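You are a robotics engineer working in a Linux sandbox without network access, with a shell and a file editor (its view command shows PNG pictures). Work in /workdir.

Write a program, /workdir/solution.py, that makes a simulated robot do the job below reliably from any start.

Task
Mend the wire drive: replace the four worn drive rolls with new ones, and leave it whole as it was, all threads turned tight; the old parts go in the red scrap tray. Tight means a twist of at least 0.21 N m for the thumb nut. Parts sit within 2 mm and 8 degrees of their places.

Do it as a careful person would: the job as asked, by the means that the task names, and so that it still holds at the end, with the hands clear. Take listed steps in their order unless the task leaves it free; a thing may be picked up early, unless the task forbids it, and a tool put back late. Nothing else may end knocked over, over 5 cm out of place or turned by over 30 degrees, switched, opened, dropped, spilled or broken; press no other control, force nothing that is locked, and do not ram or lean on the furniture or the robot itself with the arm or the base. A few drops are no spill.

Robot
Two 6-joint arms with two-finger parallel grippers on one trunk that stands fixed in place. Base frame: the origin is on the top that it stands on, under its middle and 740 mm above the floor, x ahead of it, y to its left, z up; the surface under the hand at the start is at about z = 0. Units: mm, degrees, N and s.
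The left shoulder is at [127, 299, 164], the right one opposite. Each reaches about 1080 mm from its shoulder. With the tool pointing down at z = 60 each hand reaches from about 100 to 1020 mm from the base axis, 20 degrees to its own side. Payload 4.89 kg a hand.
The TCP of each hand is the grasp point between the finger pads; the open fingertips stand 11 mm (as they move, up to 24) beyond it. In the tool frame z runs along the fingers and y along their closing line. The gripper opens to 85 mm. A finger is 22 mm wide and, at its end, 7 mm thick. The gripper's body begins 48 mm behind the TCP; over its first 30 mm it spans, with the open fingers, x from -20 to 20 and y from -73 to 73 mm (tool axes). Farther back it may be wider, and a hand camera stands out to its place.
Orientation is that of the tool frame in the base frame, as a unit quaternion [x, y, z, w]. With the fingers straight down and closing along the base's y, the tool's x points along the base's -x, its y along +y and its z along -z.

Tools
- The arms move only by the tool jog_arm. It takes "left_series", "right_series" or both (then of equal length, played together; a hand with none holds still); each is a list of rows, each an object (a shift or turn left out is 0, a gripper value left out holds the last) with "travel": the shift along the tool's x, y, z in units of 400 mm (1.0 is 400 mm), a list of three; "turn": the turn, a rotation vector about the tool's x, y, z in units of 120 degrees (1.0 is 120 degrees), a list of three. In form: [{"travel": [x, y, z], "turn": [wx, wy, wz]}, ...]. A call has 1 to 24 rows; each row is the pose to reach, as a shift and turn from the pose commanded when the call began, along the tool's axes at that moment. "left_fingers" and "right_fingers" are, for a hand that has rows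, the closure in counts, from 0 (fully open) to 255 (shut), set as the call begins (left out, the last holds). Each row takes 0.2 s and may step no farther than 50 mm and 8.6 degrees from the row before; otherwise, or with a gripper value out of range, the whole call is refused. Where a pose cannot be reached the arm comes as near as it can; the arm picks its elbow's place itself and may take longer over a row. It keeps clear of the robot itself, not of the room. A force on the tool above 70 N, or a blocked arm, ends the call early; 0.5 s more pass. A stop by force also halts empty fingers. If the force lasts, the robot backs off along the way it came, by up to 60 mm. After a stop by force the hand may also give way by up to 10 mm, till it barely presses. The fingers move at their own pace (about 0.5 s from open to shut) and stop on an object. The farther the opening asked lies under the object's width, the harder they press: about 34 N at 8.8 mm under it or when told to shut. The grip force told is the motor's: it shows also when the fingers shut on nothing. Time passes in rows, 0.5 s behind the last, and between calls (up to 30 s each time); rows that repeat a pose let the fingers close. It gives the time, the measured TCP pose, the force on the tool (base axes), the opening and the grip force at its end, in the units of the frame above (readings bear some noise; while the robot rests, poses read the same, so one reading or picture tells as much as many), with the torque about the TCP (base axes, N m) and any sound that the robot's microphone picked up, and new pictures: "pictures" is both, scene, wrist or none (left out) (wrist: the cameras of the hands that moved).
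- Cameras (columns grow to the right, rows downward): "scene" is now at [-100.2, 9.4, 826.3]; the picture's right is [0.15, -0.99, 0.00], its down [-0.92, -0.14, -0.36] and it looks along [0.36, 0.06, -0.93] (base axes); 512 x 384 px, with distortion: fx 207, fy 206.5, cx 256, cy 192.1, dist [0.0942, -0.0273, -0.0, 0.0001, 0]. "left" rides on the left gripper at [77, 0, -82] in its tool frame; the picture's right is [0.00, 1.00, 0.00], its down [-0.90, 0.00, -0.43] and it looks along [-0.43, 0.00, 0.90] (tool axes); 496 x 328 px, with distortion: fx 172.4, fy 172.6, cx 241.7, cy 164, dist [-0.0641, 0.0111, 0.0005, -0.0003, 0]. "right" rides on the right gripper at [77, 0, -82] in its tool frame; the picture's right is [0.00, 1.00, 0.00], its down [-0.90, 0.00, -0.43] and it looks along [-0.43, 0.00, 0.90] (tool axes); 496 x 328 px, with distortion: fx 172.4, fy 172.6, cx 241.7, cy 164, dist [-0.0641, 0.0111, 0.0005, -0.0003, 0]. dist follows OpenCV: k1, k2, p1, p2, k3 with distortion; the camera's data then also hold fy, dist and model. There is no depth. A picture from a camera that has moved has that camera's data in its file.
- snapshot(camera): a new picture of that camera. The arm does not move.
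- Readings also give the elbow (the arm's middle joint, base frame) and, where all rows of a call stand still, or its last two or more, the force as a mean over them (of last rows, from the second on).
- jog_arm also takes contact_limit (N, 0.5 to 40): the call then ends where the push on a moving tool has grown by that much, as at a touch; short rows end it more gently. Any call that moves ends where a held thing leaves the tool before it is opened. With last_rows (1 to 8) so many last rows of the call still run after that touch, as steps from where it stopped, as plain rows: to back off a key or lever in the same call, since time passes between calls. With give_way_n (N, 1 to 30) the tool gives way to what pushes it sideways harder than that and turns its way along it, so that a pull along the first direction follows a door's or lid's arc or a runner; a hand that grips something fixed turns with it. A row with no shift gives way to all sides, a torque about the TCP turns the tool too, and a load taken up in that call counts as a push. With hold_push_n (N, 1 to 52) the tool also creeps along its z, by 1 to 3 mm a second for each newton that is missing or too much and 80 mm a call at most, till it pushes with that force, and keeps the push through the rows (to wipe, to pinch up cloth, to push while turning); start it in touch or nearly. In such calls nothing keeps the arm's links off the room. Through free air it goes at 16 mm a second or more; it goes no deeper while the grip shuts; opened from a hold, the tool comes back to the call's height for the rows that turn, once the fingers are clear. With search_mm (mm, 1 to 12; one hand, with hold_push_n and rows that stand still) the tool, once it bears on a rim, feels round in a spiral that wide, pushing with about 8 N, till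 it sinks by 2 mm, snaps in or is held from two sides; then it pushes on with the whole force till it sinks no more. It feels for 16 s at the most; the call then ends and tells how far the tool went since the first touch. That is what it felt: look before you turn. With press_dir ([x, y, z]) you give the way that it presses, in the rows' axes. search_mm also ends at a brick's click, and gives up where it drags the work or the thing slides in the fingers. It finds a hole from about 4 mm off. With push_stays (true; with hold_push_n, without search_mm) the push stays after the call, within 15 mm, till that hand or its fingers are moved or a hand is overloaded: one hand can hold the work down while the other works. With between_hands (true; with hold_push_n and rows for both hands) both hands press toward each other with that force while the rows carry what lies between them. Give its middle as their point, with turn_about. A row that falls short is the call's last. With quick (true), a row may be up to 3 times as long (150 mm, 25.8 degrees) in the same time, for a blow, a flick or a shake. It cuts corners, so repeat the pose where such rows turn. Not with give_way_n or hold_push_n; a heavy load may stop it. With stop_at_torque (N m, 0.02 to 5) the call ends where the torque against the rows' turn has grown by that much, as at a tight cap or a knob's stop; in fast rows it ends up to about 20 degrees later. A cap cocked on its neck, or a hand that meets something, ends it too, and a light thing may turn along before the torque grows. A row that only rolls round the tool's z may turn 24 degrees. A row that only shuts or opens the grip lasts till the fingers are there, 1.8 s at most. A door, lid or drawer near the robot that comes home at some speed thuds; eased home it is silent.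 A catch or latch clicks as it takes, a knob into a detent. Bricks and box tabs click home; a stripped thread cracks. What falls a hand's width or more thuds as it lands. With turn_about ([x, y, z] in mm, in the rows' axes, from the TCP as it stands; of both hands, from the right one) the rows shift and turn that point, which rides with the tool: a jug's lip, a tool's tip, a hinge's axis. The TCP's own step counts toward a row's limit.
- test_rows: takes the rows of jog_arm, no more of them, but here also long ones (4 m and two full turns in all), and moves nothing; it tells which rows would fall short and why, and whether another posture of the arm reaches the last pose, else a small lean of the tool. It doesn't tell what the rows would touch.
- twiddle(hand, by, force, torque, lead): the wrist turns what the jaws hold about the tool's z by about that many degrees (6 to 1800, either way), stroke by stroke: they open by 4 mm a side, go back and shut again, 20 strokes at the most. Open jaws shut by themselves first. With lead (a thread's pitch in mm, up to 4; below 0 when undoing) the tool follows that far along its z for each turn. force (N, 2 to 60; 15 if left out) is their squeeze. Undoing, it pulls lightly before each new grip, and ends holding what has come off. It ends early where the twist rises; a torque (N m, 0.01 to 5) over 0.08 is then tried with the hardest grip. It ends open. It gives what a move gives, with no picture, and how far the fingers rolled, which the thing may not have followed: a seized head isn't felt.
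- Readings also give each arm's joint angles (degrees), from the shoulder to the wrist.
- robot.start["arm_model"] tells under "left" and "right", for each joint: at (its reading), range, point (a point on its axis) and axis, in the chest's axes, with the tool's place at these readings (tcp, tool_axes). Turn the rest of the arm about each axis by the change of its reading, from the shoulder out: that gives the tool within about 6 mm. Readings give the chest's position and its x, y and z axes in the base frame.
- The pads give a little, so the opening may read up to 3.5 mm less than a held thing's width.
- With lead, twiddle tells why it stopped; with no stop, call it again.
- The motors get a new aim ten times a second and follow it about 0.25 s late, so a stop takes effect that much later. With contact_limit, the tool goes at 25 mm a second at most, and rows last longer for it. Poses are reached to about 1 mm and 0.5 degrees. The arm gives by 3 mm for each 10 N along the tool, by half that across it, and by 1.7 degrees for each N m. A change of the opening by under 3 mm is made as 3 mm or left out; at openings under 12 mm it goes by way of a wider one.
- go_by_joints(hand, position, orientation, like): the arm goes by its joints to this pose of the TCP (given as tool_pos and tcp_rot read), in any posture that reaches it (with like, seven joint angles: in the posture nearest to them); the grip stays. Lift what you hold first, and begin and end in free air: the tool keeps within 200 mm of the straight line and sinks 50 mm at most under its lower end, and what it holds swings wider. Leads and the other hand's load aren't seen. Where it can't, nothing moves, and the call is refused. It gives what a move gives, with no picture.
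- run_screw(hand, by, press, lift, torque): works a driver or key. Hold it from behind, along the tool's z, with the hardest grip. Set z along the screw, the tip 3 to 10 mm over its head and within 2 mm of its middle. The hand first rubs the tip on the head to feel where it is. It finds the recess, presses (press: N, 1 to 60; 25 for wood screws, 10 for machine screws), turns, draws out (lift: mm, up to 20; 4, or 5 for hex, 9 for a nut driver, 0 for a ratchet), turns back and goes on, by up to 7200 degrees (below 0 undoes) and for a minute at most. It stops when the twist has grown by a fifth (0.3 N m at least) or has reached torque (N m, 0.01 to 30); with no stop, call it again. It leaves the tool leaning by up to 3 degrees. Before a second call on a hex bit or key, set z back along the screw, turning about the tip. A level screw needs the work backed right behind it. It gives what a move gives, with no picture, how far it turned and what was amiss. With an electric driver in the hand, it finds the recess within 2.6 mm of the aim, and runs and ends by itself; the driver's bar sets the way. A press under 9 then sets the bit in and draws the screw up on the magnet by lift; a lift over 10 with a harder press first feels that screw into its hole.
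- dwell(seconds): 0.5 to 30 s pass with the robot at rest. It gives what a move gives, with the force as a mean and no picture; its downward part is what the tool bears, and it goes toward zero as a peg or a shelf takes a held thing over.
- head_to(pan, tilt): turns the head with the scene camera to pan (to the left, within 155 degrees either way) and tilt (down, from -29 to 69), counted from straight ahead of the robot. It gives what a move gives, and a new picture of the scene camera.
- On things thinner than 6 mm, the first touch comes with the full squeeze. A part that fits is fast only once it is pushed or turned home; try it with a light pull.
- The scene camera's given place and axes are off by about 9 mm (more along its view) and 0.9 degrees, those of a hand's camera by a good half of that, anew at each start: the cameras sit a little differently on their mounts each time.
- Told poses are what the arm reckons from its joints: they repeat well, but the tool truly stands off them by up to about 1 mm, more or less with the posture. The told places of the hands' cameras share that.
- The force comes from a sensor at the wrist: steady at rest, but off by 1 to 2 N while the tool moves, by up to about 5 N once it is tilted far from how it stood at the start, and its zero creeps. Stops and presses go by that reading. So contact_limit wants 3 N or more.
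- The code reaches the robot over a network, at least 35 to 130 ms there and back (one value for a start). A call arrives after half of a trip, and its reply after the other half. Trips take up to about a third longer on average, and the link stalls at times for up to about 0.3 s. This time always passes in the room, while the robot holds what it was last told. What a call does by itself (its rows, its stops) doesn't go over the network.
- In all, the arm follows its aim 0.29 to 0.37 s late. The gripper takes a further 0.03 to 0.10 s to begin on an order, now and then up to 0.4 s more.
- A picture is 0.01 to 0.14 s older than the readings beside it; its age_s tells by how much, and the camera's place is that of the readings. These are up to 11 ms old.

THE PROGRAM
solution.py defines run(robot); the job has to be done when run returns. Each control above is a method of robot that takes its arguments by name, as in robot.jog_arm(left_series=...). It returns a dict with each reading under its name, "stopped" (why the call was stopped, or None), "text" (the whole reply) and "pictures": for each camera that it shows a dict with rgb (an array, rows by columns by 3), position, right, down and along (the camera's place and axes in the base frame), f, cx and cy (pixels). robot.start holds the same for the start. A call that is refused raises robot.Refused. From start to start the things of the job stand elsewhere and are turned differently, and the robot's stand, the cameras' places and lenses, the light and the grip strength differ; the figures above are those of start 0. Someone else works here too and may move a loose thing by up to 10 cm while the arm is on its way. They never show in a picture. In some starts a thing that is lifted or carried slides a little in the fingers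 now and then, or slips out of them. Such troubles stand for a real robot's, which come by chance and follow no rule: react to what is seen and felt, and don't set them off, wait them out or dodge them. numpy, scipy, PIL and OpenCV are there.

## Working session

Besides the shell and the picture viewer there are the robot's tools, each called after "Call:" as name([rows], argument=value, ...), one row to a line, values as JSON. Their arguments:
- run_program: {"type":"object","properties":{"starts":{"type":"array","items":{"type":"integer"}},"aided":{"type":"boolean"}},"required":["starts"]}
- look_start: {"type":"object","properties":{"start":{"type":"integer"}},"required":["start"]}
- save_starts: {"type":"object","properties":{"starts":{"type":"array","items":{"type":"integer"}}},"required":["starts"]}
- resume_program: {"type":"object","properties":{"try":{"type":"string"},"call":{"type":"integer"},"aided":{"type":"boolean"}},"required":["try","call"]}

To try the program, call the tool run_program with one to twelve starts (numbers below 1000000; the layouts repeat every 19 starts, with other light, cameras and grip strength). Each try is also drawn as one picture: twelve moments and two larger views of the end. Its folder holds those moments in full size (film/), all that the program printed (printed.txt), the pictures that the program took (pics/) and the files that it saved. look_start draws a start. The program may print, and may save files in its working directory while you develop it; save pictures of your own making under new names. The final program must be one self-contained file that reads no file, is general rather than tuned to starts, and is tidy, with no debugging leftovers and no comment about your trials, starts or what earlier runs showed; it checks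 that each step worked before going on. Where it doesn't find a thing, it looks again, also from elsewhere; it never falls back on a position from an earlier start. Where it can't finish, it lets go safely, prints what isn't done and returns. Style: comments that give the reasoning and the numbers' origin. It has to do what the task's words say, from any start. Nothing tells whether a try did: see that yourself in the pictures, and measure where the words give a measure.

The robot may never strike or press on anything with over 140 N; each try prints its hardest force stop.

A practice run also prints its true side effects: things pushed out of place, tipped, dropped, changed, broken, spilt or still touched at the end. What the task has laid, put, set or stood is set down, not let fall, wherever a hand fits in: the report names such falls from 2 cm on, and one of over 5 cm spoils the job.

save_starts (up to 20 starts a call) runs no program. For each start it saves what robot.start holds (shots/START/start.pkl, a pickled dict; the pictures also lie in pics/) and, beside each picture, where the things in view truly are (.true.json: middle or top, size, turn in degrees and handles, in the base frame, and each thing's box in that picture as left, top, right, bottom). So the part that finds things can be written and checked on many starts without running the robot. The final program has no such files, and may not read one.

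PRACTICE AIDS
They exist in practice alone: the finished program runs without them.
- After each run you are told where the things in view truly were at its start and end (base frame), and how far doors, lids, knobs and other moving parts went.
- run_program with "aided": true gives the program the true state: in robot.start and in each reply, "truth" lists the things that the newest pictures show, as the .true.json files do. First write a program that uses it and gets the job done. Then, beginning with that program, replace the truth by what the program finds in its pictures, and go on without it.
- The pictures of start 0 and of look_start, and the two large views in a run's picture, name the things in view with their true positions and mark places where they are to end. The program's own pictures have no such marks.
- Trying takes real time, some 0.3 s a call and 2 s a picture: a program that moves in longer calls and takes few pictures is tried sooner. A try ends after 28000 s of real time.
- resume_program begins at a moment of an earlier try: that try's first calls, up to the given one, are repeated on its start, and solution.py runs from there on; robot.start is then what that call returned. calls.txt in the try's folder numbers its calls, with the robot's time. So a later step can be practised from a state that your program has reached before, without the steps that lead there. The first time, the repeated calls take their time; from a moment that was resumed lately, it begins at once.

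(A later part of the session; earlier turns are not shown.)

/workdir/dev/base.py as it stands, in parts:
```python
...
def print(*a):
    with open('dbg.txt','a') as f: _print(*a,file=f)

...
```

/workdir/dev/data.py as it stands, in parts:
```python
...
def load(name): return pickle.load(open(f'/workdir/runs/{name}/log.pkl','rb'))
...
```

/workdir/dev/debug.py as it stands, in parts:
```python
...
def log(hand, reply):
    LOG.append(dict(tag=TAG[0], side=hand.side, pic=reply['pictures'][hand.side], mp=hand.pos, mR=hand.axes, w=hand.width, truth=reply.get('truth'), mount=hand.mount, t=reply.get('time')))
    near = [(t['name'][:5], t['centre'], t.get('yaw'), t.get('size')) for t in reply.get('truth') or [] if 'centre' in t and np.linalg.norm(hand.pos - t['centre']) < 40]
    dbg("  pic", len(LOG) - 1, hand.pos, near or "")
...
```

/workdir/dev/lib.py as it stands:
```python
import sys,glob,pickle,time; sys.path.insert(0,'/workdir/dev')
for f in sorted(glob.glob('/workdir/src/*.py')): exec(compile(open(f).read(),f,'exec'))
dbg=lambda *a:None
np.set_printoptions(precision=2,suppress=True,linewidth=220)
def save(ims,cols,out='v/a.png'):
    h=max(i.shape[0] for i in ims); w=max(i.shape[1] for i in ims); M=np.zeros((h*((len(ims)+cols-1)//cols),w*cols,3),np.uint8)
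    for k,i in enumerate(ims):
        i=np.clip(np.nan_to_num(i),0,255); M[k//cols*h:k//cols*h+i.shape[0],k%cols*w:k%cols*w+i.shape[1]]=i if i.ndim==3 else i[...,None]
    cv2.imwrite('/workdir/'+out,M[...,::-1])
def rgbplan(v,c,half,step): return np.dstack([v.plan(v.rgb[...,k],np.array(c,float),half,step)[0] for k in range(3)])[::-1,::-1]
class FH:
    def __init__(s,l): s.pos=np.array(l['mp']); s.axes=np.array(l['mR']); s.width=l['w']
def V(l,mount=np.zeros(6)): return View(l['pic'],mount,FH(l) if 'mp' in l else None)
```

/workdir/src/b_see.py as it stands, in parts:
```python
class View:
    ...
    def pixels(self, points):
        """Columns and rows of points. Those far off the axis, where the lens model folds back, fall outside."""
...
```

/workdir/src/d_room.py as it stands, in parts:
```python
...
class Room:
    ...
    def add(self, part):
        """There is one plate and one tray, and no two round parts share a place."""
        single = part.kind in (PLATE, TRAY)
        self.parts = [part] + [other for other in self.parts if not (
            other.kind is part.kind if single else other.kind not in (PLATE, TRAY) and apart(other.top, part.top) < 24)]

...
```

Call:
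run_program(starts=[2,5,11,14,15,16], aided=true)

```text
start 2: the program ran to its end; ended at 1201 s after 762 calls; force stops 0; side effects: wd worn0 was dropped, not set down; wd worn3 was dropped, not set down; wd worn2 was dropped, not set down; picture: runs/014_start2/film.png
truly, at the start (base frame, mm): new drive roll middle [198.0, 262.0, 6.0], turned -127.0 degrees; new drive roll middle [450.0, 327.0, 6.0], turned 68.0 degrees; new drive roll middle [287.0, 304.0, 6.0], turned -165.0 degrees; new drive roll middle [179.0, 159.0, 6.0], turned 89.0 degrees; keeper plate middle [300.0, 70.0, 91.0], turned -90.0 degrees; thumb nut middle [300.0, 162.0, 104.0], turned -90.0 degrees; thumb nut middle [300.0, -22.0, 104.0], turned -90.0 degrees; worn drive roll middle [279.0, 108.0, 80.0], turned -90.0 degrees; worn drive roll middle [279.0, 32.0, 80.0], turned -90.0 degrees; worn drive roll middle [320.0, 108.0, 80.0], turned -90.0 degrees; worn drive roll middle [320.0, 32.0, 80.0], turned -90.0 degrees; red scrap tray top [307.0, -184.0, 4.0], turned -109.0 degrees; leaflet middle [563.0, 4.0, 133.0], turned -85.0 degrees; red scrap tray middle [307.0, -184.0, 15.0], turned -109.0 degrees
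truly, at the end (base frame, mm): new drive roll middle [100.0, 66.0, 6.0], turned 57.0 degrees; new drive roll middle [450.0, 328.0, 6.0], turned 68.0 degrees; new drive roll middle [402.0, -124.0, 6.0], turned -84.0 degrees; new drive roll middle [351.0, -107.0, 6.0], turned 168.0 degrees; keeper plate middle [162.0, -30.0, 4.0], turned -90.0 degrees; thumb nut middle [446.0, 239.0, 9.0], turned 139.0 degrees; thumb nut middle [225.0, 28.0, 9.0], turned 160.0 degrees; worn drive roll middle [324.0, 353.0, 6.0], turned 3.0 degrees; worn drive roll middle [175.0, -25.0, 14.0], turned -60.0 degrees; worn drive roll middle [127.0, -47.0, 12.0], turned 54.0 degrees; worn drive roll middle [365.0, -285.0, 20.0], turned -19.0 degrees; red scrap tray top [306.0, -185.0, 4.0], turned -108.0 degrees; red scrap tray middle [306.0, -185.0, 15.0], turned -108.0 degrees; stop pin middle [290.0, -324.0, 30.0], turned 90.0 degrees; thick washer middle [227.0, -340.0, 4.0], turned 90.0 degrees; stop pin middle [290.0, -378.0, 30.0], turned 90.0 degrees
done

start 5: the program ran to its end; ended at 626 s after 227 calls; force stops 0; side effects: none; picture: runs/014_start5/film.png
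truly, at the start (base frame, mm): new drive roll middle [215.0, -38.0, 6.0], turned -71.0 degrees; new drive roll middle [403.0, 153.0, 6.0], turned 111.0 degrees; new drive roll middle [156.0, 224.0, 6.0], turned -99.0 degrees; new drive roll middle [178.0, 82.0, 6.0], turned 82.0 degrees; keeper plate middle [300.0, -30.0, 91.0], turned -90.0 degrees; thumb nut middle [300.0, 62.0, 104.0], turned -90.0 degrees; thumb nut middle [300.0, -122.0, 104.0], turned -90.0 degrees; worn drive roll middle [279.0, 8.0, 80.0], turned -90.0 degrees; worn drive roll middle [279.0, -68.0, 80.0], turned -90.0 degrees; worn drive roll middle [320.0, 8.0, 80.0], turned -90.0 degrees; worn drive roll middle [320.0, -68.0, 80.0], turned -90.0 degrees; red scrap tray top [278.0, -289.0, 4.0], turned -98.0 degrees; corner block middle [482.0, -455.0, 22.0], turned -90.0 degrees; leaflet middle [577.0, -139.0, 133.0], turned -93.0 degrees; corner block middle [482.0, -560.0, 22.0], turned -90.0 degrees; corner block middle [377.0, -455.0, 22.0], turned -90.0 degrees
truly, at the end (base frame, mm): new drive roll middle [215.0, -38.0, 6.0], turned -71.0 degrees; new drive roll middle [403.0, 153.0, 6.0], turned 111.0 degrees; new drive roll middle [156.0, 224.0, 6.0], turned -99.0 degrees; new drive roll middle [178.0, 82.0, 6.0], turned 82.0 degrees; keeper plate middle [300.0, -30.0, 91.0], turned -90.0 degrees; thumb nut middle [65.0, 76.0, 9.0], turned -23.0 degrees; thumb nut middle [312.0, 195.0, 15.0], turned -148.0 degrees; worn drive roll middle [279.0, 8.0, 80.0], turned -90.0 degrees; worn drive roll middle [280.0, -68.0, 80.0], turned -90.0 degrees; worn drive roll middle [320.0, 8.0, 80.0], turned -90.0 degrees; worn drive roll middle [320.0, -68.0, 80.0], turned -90.0 degrees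; red scrap tray top [278.0, -289.0, 4.0], turned -98.0 degrees
Not finished: the right arm stopped: out of reach

start 11: the program ran to its end; ended at 1059 s after 647 calls; force stops 0; side effects: wd worn0 on the floor; wd worn0 was dropped, not set down; wd worn3 was dropped, not set down; wd worn1 was dropped, not set down; picture: runs/014_start11/film.png
truly, at the start (base frame, mm): new drive roll middle [165.0, 7.0, 6.0], turned -178.0 degrees; new drive roll middle [148.0, 234.0, 6.0], turned -163.0 degrees; new drive roll middle [280.0, 196.0, 6.0], turned -97.0 degrees; new drive roll middle [374.0, 197.0, 6.0], turned 115.0 degrees; keeper plate middle [300.0, -30.0, 91.0], turned -90.0 degrees; thumb nut middle [300.0, 62.0, 104.0], turned -90.0 degrees; thumb nut middle [300.0, -122.0, 104.0], turned -90.0 degrees; worn drive roll middle [279.0, 8.0, 80.0], turned -90.0 degrees; worn drive roll middle [279.0, -68.0, 80.0], turned -90.0 degrees; worn drive roll middle [320.0, 8.0, 80.0], turned -90.0 degrees; worn drive roll middle [320.0, -68.0, 80.0], turned -90.0 degrees; red scrap tray top [223.0, -244.0, 4.0], turned -72.0 degrees; leaflet middle [590.0, -93.0, 133.0], turned -97.0 degrees; corner block middle [482.0, -455.0, 22.0], turned -90.0 degrees; corner block middle [377.0, -455.0, 22.0], turned -90.0 degrees; stop pin middle [290.0, -424.0, 30.0], turned 90.0 degrees
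truly, at the end (base frame, mm): new drive roll middle [444.0, -199.0, 20.0], turned -72.0 degrees; new drive roll middle [148.0, 234.0, 6.0], turned -163.0 degrees; new drive roll middle [280.0, 197.0, 6.0], turned -98.0 degrees; new drive roll middle [343.0, 56.0, 68.0], turned 143.0 degrees; keeper plate middle [443.0, -7.0, 7.0], turned -84.0 degrees; thumb nut middle [272.0, 165.0, 15.0], turned 121.0 degrees; thumb nut middle [430.0, -358.0, 9.0], turned 45.0 degrees; worn drive roll middle [-468.0, -1704.0, -720.0], turned -100.0 degrees; worn drive roll middle [154.0, -67.0, 6.0], turned -103.0 degrees; worn drive roll middle [321.0, 8.0, 80.0], turned -90.0 degrees; worn drive roll middle [200.0, -293.0, 10.0], turned 177.0 degrees; red scrap tray top [219.0, -244.0, 4.0], turned -71.0 degrees; leaflet middle [590.0, -93.0, 133.0], turned -97.0 degrees; red scrap tray middle [219.0, -244.0, 15.0], turned -71.0 degrees
done

start 14: the program ran to its end; ended at 1237 s after 794 calls; force stops 0; side effects: wd roll1 on the floor; wd worn2 was dropped, not set down; wd worn0 was dropped, not set down; wd worn3 was dropped, not set down; wd worn1 was dropped, not set down; picture: runs/014_start14/film.png
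truly, at the start (base frame, mm): new drive roll middle [147.0, 232.0, 6.0], turned -168.0 degrees; new drive roll middle [386.0, 301.0, 6.0], turned 144.0 degrees; new drive roll middle [499.0, 265.0, 6.0], turned -46.0 degrees; keeper plate middle [300.0, 70.0, 91.0], turned -90.0 degrees; thumb nut middle [300.0, 162.0, 104.0], turned -90.0 degrees; thumb nut middle [300.0, -22.0, 104.0], turned -90.0 degrees; worn drive roll middle [279.0, 108.0, 80.0], turned -90.0 degrees; worn drive roll middle [279.0, 32.0, 80.0], turned -90.0 degrees; worn drive roll middle [320.0, 108.0, 80.0], turned -90.0 degrees; worn drive roll middle [320.0, 32.0, 80.0], turned -90.0 degrees; red scrap tray top [260.0, -192.0, 4.0], turned -74.0 degrees; leaflet middle [627.0, 3.0, 133.0], turned -88.0 degrees; corner block middle [482.0, -355.0, 22.0], turned -90.0 degrees; corner block middle [377.0, -355.0, 22.0], turned -90.0 degrees; red scrap tray middle [260.0, -192.0, 15.0], turned -74.0 degrees
truly, at the end (base frame, mm): new drive roll middle [218.0, 20.0, 6.0], turned -69.0 degrees; new drive roll middle [-1478.0, -1317.0, -720.0], turned -133.0 degrees; new drive roll middle [204.0, 198.0, 18.0], turned -61.0 degrees; new drive roll middle [291.0, -220.0, 10.0], turned 169.0 degrees; keeper plate middle [143.0, 73.0, 35.0], turned -3.0 degrees; thumb nut middle [269.0, 417.0, 9.0], turned 107.0 degrees; thumb nut middle [516.0, -19.0, 9.0], turned -74.0 degrees; worn drive roll middle [189.0, 148.0, 12.0], turned -53.0 degrees; worn drive roll middle [191.0, -158.0, 24.0], turned -157.0 degrees; worn drive roll middle [190.0, 190.0, 6.0], turned 28.0 degrees; worn drive roll middle [225.0, 163.0, 9.0], turned -100.0 degrees; red scrap tray top [259.0, -192.0, 4.0],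 turned -75.0 degrees; red scrap tray middle [259.0, -192.0, 15.0], turned -75.0 degrees; stop pin middle [290.0, -324.0, 30.0], turned 90.0 degrees; thick washer middle [227.0, -340.0, 4.0], turned 90.0 degrees; stop pin middle [290.0, -378.0, 30.0], turned 90.0 degrees
done

start 15: the program ran to its end; ended at 1031 s after 561 calls; force stops 0; side effects: wd worn1 was dropped, not set down; wd worn0 was dropped, not set down; wd worn2 was dropped, not set down; picture: runs/014_start15/film.png
truly, at the start (base frame, mm): new drive roll middle [514.0, 221.0, 6.0], turned -81.0 degrees; new drive roll middle [388.0, 251.0, 6.0], turned 163.0 degrees; new drive roll middle [142.0, -62.0, 6.0], turned -96.0 degrees; new drive roll middle [350.0, 142.0, 6.0], turned 151.0 degrees; keeper plate middle [300.0, -30.0, 91.0], turned -90.0 degrees; thumb nut middle [300.0, 62.0, 104.0], turned -90.0 degrees; thumb nut middle [300.0, -122.0, 104.0], turned -90.0 degrees; worn drive roll middle [279.0, 8.0, 80.0], turned -90.0 degrees; worn drive roll middle [279.0, -68.0, 80.0], turned -90.0 degrees; worn drive roll middle [320.0, 8.0, 80.0], turned -90.0 degrees; worn drive roll middle [320.0, -68.0, 80.0], turned -90.0 degrees; red scrap tray top [329.0, -284.0, 4.0], turned -83.0 degrees; corner block middle [482.0, -455.0, 22.0], turned -90.0 degrees; leaflet middle [603.0, -71.0, 133.0], turned -89.0 degrees; corner block middle [482.0, -560.0, 22.0], turned -90.0 degrees; corner block middle [377.0, -455.0, 22.0], turned -90.0 degrees
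truly, at the end (base frame, mm): 
done

start 16: the program ran to its end; ended at 1042 s after 637 calls; force stops 0; side effects: wd worn3 was dropped, not set down; wd worn0 was dropped, not set down; wd worn2 was dropped, not set down; picture: runs/014_start16/film.png
truly, at the start (base frame, mm): new drive roll middle [435.0, 352.0, 6.0], turned -33.0 degrees; new drive roll middle [271.0, 245.0, 6.0], turned -165.0 degrees; new drive roll middle [382.0, 210.0, 6.0], turned 175.0 degrees; new drive roll middle [192.0, 241.0, 6.0], turned -36.0 degrees; keeper plate middle [300.0, 20.0, 91.0], turned -90.0 degrees; thumb nut middle [300.0, 112.0, 104.0], turned -90.0 degrees; thumb nut middle [300.0, -72.0, 104.0], turned -90.0 degrees; worn drive roll middle [279.0, 58.0, 80.0], turned -90.0 degrees; worn drive roll middle [279.0, -18.0, 80.0], turned -90.0 degrees; worn drive roll middle [320.0, 58.0, 80.0], turned -90.0 degrees; worn drive roll middle [320.0, -18.0, 80.0], turned -90.0 degrees; red scrap tray top [197.0, -208.0, 4.0], turned -65.0 degrees; leaflet middle [604.0, 28.0, 133.0], turned -91.0 degrees; corner block middle [482.0, -405.0, 22.0], turned -90.0 degrees; corner block middle [377.0, -405.0, 22.0], turned -90.0 degrees; corner block middle [482.0, -510.0, 22.0], turned -90.0 degrees
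truly, at the end (base frame, mm): new drive roll middle [435.0, 352.0, 6.0], turned -33.0 degrees; new drive roll middle [273.0, 245.0, 6.0], turned -167.0 degrees; new drive roll middle [257.0, -84.0, 68.0], turned -5.0 degrees; new drive roll middle [493.0, -58.0, 20.0], turned 81.0 degrees; keeper plate middle [214.0, 100.0, 7.0], turned -97.0 degrees; thumb nut middle [237.0, 233.0, 9.0], turned 4.0 degrees; thumb nut middle [493.0, -15.0, 9.0], turned 14.0 degrees; worn drive roll middle [174.0, 206.0, 6.0], turned -167.0 degrees; worn drive roll middle [353.0, 32.0, 68.0], turned 52.0 degrees; worn drive roll middle [385.0, 83.0, 11.0], turned 39.0 degrees; worn drive roll middle [348.0, 188.0, 6.0], turned 8.0 degrees; red scrap tray top [197.0, -208.0, 4.0], turned -65.0 degrees; red scrap tray middle [197.0, -208.0, 15.0], turned -65.0 degrees; leaflet middle [620.0, 31.0, 133.0], turned -87.0 degrees; stop pin middle [290.0, -374.0, 30.0], turned 90.0 degrees; thick washer middle [227.0, -390.0, 4.0], turned 90.0 degrees
done
```

```bash
cd /workdir && for s in 2 5 11 14 15 16; do echo "== $s"; grep -h "SLIP\|LIES\|LOST\|crude\|TROUBLE" runs/014_start$s/dbg.txt | sed -E 's/SLIP (....).*\[ *([-0-9]+)\.?[0-9]* +([-0-9]+)\.?[0-9]* +.*/\1 (\2,\3)/; s/LIES .*, ([-0-9]+)\.0\] tilt ([0-9]+) .*drive(.*) flew (.*)/-> z\1 t\2 \3 f\4;/; s/TROUBLE the right arm stopped: /T:/; s/stopped in row.*left the tool.*/REALSLIP/; s/crude .*\] /crude w/' | tr '\n' ' ' | tr -s ' ' | tr -d '.'; echo; done
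```

```text
== 2
thum (317,-15) -> z104 t0 [-21 -96] f40; crude w296 thum (226,0) -> z9 t180 [-75 -42] f27; thum (301,186) -> z9 t0 [ 53 135] f55; worn (258,-22) -> z14 t180 [-122 -94] f80; worn (292,39) -> z91 t59 [ 7 -39] f17; crude w400 worn (343,-279) -> z20 t90 [ 50 -344] f9; worn (346,149) -> z6 t180 [ 24 283] f205; worn (258,-22) -> z14 t0 [-165 -117] f125; new (360,-71) -> z6 t0 [ 51 -177] f37; T:REALSLIP new (282,-1) -> z6 t180 [ 102 -194] f171; new (349,180) -> z68 t0 [ 42 106] f9; crude w396 new (238,-19) -> z6 t180 [-200 -4] f163; TROUBLE the fingers met something on their way round the keeper plate 
== 5
thum (338,-126) -> z63 t9 [ 82 -102] f44; crude w300 thum (218,23) -> z15 t90 [ 12 225] f195; thum (250,-3) -> z9 t180 [-235 106] f202; TROUBLE there is no clear way TROUBLE there is no clear way TROUBLE there is no clear way TROUBLE there is no clear way TROUBLE there is no clear way TROUBLE there is no clear way 
== 11
T:out of reach thum (219,89) -> z15 t90 [-28 195] f92; worn (285,-72) -> z6 t0 [-91 -46] f77; worn (354,-112) -> z68 t122 [ 63 -60] f24; crude w396 worn (204,-158) -> z10 t0 [-100 -263] f135; worn (331,-27) -> z6 t0 [172 64] f154; T:REALSLIP new (296,-39) -> z6 t0 [-140 40] f146; new (354,-2) -> z68 t0 [43 86] f60; crude w00 TROUBLE crude new (221,-71) -> z6 t0 [-140 40] f102; new (305,-191) -> z20 t90 [ 127 -106] f133; keep (337,-28) -> z7 t4 [143 23] f108; 
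== 14
thum (282,-78) -> z9 t180 [216 -88] f241; thum (237,198) -> z9 t180 [-31 348] f221; worn (393,82) -> z92 t0 [21 -0] f74; crude w400 worn (255,-135) -> z24 t55 [-109 -227] f68; worn (253,154) -> z9 t172 [-75 94] f30; worn (309,110) -> z17 t9 [-101 83] f118; worn (272,180) -> z6 t180 [-110 121] f83; new (348,-17) -> z68 t0 [ 57 -80] f11; crude w400 new (248,64) -> z6 t180 [-82 -49] f54; new (265,65) -> z6 t180 [-82 -49] f66; new (256,70) -> z68 t0 [49 -3] f93; crude w397 new (212,230) -> z18 t180 [-96 129] f34; new (314,-52) -> z10 t0 [ -9 -289] f169; keep (339,36) -> z35 t17 [-157 4] f200; 
== 15
thum (298,-150) -> z9 t180 [ -69 -183] f93; thum (352,53) -> z112 t0 [ 1 92] f53; crude w300 TROUBLE crude worn (359,33) -> z6 t0 [409 361] f458; worn (247,42) -> z68 t0 [-35 78] f18; crude w00 TROUBLE crude worn (332,-111) -> z68 t0 [ 47 -88] f15; crude w397 worn (367,-205) -> z6 t180 [ 38 -171] f30; worn (257,-138) LOST new (229,-4) LOST TROUBLE no hand can get at the new roll new (280,-3) LOST new (286,-77) LOST T:REALSLIP 
== 16
thum (297,-84) -> z9 t0 [193 -35] f208; thum (311,187) -> z9 t0 [-63 213] f87; worn (340,63) -> z6 t0 [160 126] f145; worn (326,122) -> z6 t180 [ 48 168] f69; worn (248,125) -> z14 t0 [-125 52] f91; worn (342,72) -> z11 t0 [85 63] f44; new (359,40) -> z6 t0 [ 82 190] f171; new (218,-22) -> z68 t180 [ -43 -104] f73; crude w00 TROUBLE crude T:REALSLIP new (347,-67) -> z20 t90 [193 -78] f146; keep (339,66) -> z7 t6 [-86 80] f130; 
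```

```bash
cd /workdir && cat > dev/cases.py <<'E'
import pickle,glob,os
def cases():
    out=[]
    for d in sorted(glob.glob('/workdir/runs/01[34]_start*')):
        L=[l for l in pickle.load(open(d+'/log.pkl','rb')) if 'stray' in l]
        keys=[]
        for l in L:
            if tuple(l['where']) not in keys: keys.append(tuple(l['where']))
        for k in keys:
            ls=[l for l in L if tuple(l['where'])==k]
            out.append(dict(run=d[14:],t=ls[0]['stray'],where=ls[0]['where'],drive=ls[0]['drive'],far=[l for l in ls if l['tag'].startswith('far')],near=[l for l in ls if l['tag'].startswith('near')]))
    return out
E
cat > dev/t10.py <<'E'
from lib import *
from cases import cases
C=cases(); ims=[]
for i,c in enumerate(C):
    t=c['t']; print(i,t['name'][:4],t['tilt'],int(t['centre'][2]),len(c['near']),end='; ')
sel=[i for i,c in enumerate(C) if c['near'] and (c['t']['name'][0] in 'tn') and c['t']['tilt']>20][:20]
for i in sel:
    c=C[i]
    for l in (c['near']*2)[:3:2]:
        v=V(l,l['mount']); u=v.pixels(np.array(c['t']['centre']))
        im=cv2.resize(cv2.getRectSubPix(np.array(l['pic']['rgb']),(70,70),tuple(map(float,u))),None,fx=2.4,fy=2.4,interpolation=cv2.INTER_CUBIC)
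        im=(255*(im/255.)**.7).astype(np.uint8)
        cv2.putText(im,f"{i} t{c['t']['tilt']}",(2,12),0,.45,(0,255,0)); ims.append(im)
save(ims,8)
E
cd dev && python t10.py
```

```text
0 thum 0 9 3; 1 thum 0 9 3; 2 worn 58 24 4; 3 worn 0 80 4; 4 thum 90 15 4; 5 worn 0 6 4; 6 worn 122 68 4; 7 worn 0 10 3; 8 worn 0 6 3; 9 new  0 6 2; 10 new  0 68 4; 11 new  0 6 2; 12 new  90 20 3; 13 keep 4 7 4; 14 thum 180 9 2; 15 thum 180 9 2; 16 worn 0 92 3; 17 worn 55 24 3; 18 worn 172 9 3; 19 worn 9 17 3; 20 worn 180 6 3; 21 new  0 68 3; 22 new  180 6 3; 23 new  180 6 3; 24 new  0 68 4; 25 new  180 18 2; 26 new  0 10 3; 27 keep 17 35 3; 28 thum 180 9 3; 29 thum 0 112 4; 30 worn 0 6 0; 31 worn 0 68 3; 32 worn 0 68 4; 33 worn 180 6 2; 34 thum 0 9 2; 35 thum 0 9 3; 36 worn 0 6 3; 37 worn 180 6 3; 38 worn 0 14 3; 39 worn 0 11 4; 40 new  0 6 4; 41 new  180 68 3; 42 new  90 20 2; 43 keep 6 7 3; 44 thum 0 104 3; 45 thum 180 9 3; 46 thum 0 9 4; 47 worn 180 14 3; 48 worn 59 91 4; 49 worn 90 20 3; 50 worn 180 6 2; 51 worn 0 14 2; 52 new  0 6 4; 53 new  180 6 4; 54 new  0 68 3; 55 new  180 6 3; 56 thum 9 63 3; 57 thum 90 15 3; 
```

View /workdir/v/a.png

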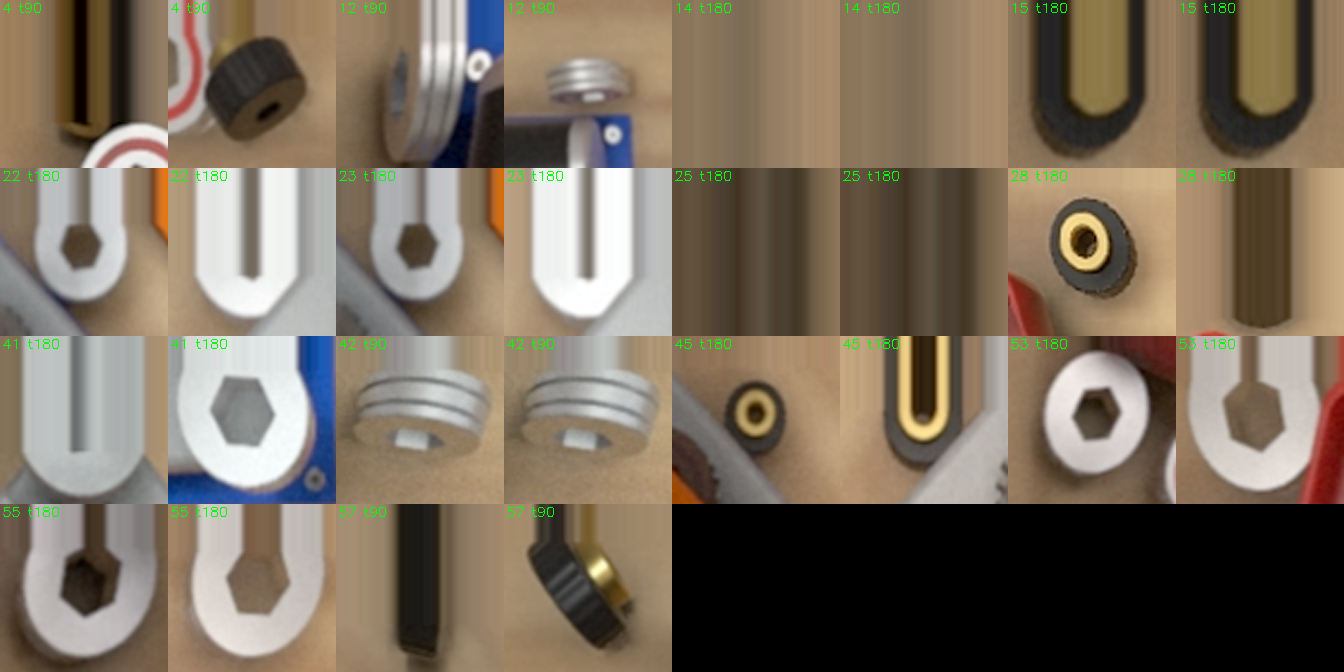

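```bash
cd /workdir
for s in 0 3 4 9; do echo == $s; sed -n '/STEP fit_nut/,$p' runs/013_start$s/dbg.txt | grep "twiddle\|twist" | sed -E 's/  twiddle \[ *[-0-9.]+ +[-0-9.]+ +([0-9.]+) *\] ([0-9.]+) (None|.{52}).*(rolled: [-0-9.]+|$)/\nT z\1 w\2 \3 \4/; s/  twist//' | cut -c1-110 | tr '\n' ' '; echo; done; python - <<'E'
import json,glob
S=set()
for f in glob.glob('shots/*/pics/*.true.json'):
    for t in json.load(open(f))['things']:
        if 'size' in t: S.add((t['name'],tuple(t['size'])))
import pickle
for l in pickle.load(open('runs/014_start14/log.pkl','rb')):
    for t in l.get('truth') or []:
        if 'size' in t: S.add((t['name'],tuple(t['size'])))
print(S)
E
```

```text
== 0
 T z129.6 w44.8 None   T z126.8 w44.8 None   T z125.9 w45.1 the twist at the wrist rose to the torque asked for    0.26 28.9  T z129.7 w44.0 None   T z128.1 w44.0 None   T z127.6 w44.3 the twist at the wrist rose to the torque asked for    0.18 30.0  0.15 30.0  0.12 29.7  0.08 29.7  0.11 29.7  0.02 29.2  0.14 29.2  0.24 28.9  0.28 29.2 
== 3
 T z129.3 w44.0 None   T z127.1 w44.0 None   T z126.1 w44.0 the twist at the wrist rose to the torque asked for    0.19 30.0  0.11 30.0  0.25 30.0  0.2 29.5  0.18 29.5  -0.08 29.5  -0.05 29.3  0.17 29.3  0.29 28.8  T z129.4 w44.8 None   T z125.7 w44.8 None   T z124.4 w45.2 the twist at the wrist rose to the torque asked for    0.33 29.5 
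== 4
 T z130.8 w44.8 None   T z127.5 w44.8 None   T z126.6 w45.2 the twist at the wrist rose to the torque asked for    0.39 29.3  T z131.9 w44.1 None   T z129.3 w44.1 None   T z128. w44.5 the twist at the wrist rose to the torque asked for    0.43 29.6 
== 9
 T z129. w43.9 None   T z125.6 w43.9 None   T z124.6 w44.5 the twist at the wrist rose to the torque asked for    0.29 30.0  T z129.9 w43.9 None   T z126.7 w43.9 None   T z126.5 w44.5 the twist at the wrist rose to the torque asked for    0.24 30.0  0.2 30.0  0.21 30.0  0.18 30.0  0.12 29.6  0.15 29.6  0.1 29.6  0.05 29.2  0.22 29.2  0.25 29.2  0.4 29.2 
{('stop pin', (24.0, 24.0, 52.0)), ('new drive roll', (40.0, 40.0, 12.0)), ('leaflet', (420.0, 193.0, 265.0)), ('red scrap tray', (124.0, 164.0)), ('corner block', (74.0, 74.0, 36.0)), ('worn drive roll', (40.0, 40.0, 12.0)), ('thick washer', (28.0, 28.0, 8.0)), ('thumb nut', (30.0, 30.0, 18.0)), ('red scrap tray', (130.0, 170.0, 30.0)), ('keeper plate', (216.0, 56.0, 8.0))}
```

```bash
cd /workdir && grep -n -m1 -B6 -A3 "TROUBLE" runs/014_start5/dbg.txt | grep -v parts | cut -c1-170; grep -h "STOP" runs/014_start*/dbg.txt | grep "out of reach" | sed -E 's/(STOP \[[^]]*\]).*(right_joint angles[^|]*).*out of reach(.*)right joints allow.*/\1 \2 \3/' | cut -c1-330; grep -B5 "met something" runs/014_start2/dbg.txt | grep -v parts | cut -c1-170;  grep -B4 "no hand can" runs/014_start15/dbg.txt | cut -c1-250
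```

```text
109-  pic 33 [165.8 176.3  79. ] 
111-  go r [ 19.04 198.96  79.  ] 90 0 way [0] -11.2 [np.float64(55.5), np.float64(21.8)]
112-  pic 34 [ 19.3 198.7  79.1] 
114-  go r [165.41 -24.41  79.  ] -45 0 way [4] 28.9 [np.float64(21.8), np.float64(37.5)]
115:TROUBLE there is no clear way
116-  go r [300.16 -30.14 153.  ] 90 0 way [3] 28.9 [np.float64(21.8), np.float64(33.2)]
117-TROUBLE there is no clear way
118-  go r [279.68 -68.16 144.  ] 0 0 way [6] 28.9 [np.float64(21.8), np.float64(19.5)]
STOP [ 336.6 -147.5  151.1] right_joint angles: [24.4, -10.9, 0.0, 129.7, 119.0, 90.0, -175.3]  , approached as far as the arm can: row 4 (row 4: joint 6 at its end (1 is at the shoulder); short by 9.0 mm and 4.0 degrees) | 
STOP [ 19.5 199.4 464.6] right_joint angles: [81.3, 19.4, 0.0, 49.3, 68.6, 90.1, -8.5]  , approached as far as the arm can: row 3 (row 3: the arm would meet the other arm; short by 6.0 mm and 0.0 degrees) | 
  pic 107 [160.2 -29.9  71.1] 
  measure keeper plate [160.01 -30.03   8.    90.28  -0.  ] 0.61
  grip right 0 Pose(pos=array([160.01, -30.03,  21.  ]), yaw=np.float64(90.28368465225861), tilt=0) 10
  go r [160.01 -30.03  51.  ] 90 0 way [0] -8.0 [np.float64(18.1), np.float64(18.0)]
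TROUBLE the fingers met something on their way round the keeper plate
  go r [159.3 -92.5  75. ] -43 0 way [1] -31.9 [np.float64(95.6), np.float64(41.9)]
  pic 66 [159.3 -92.8  75.4] 
  parts [('n', 155, -90, -3), ('n', 171, 82, -30), ('n', 349, 142, 1), ('k', 157, 110, 90), ('s', 329, -288, 10), ('w', 158, 208, 0), ('n', 512, 223, 9), ('n', 388, 252, 13)]
  measure new roll [151.95 -87.06  12.    -2.97  -0.  ] 0.23
TROUBLE no hand can get at the new roll
```

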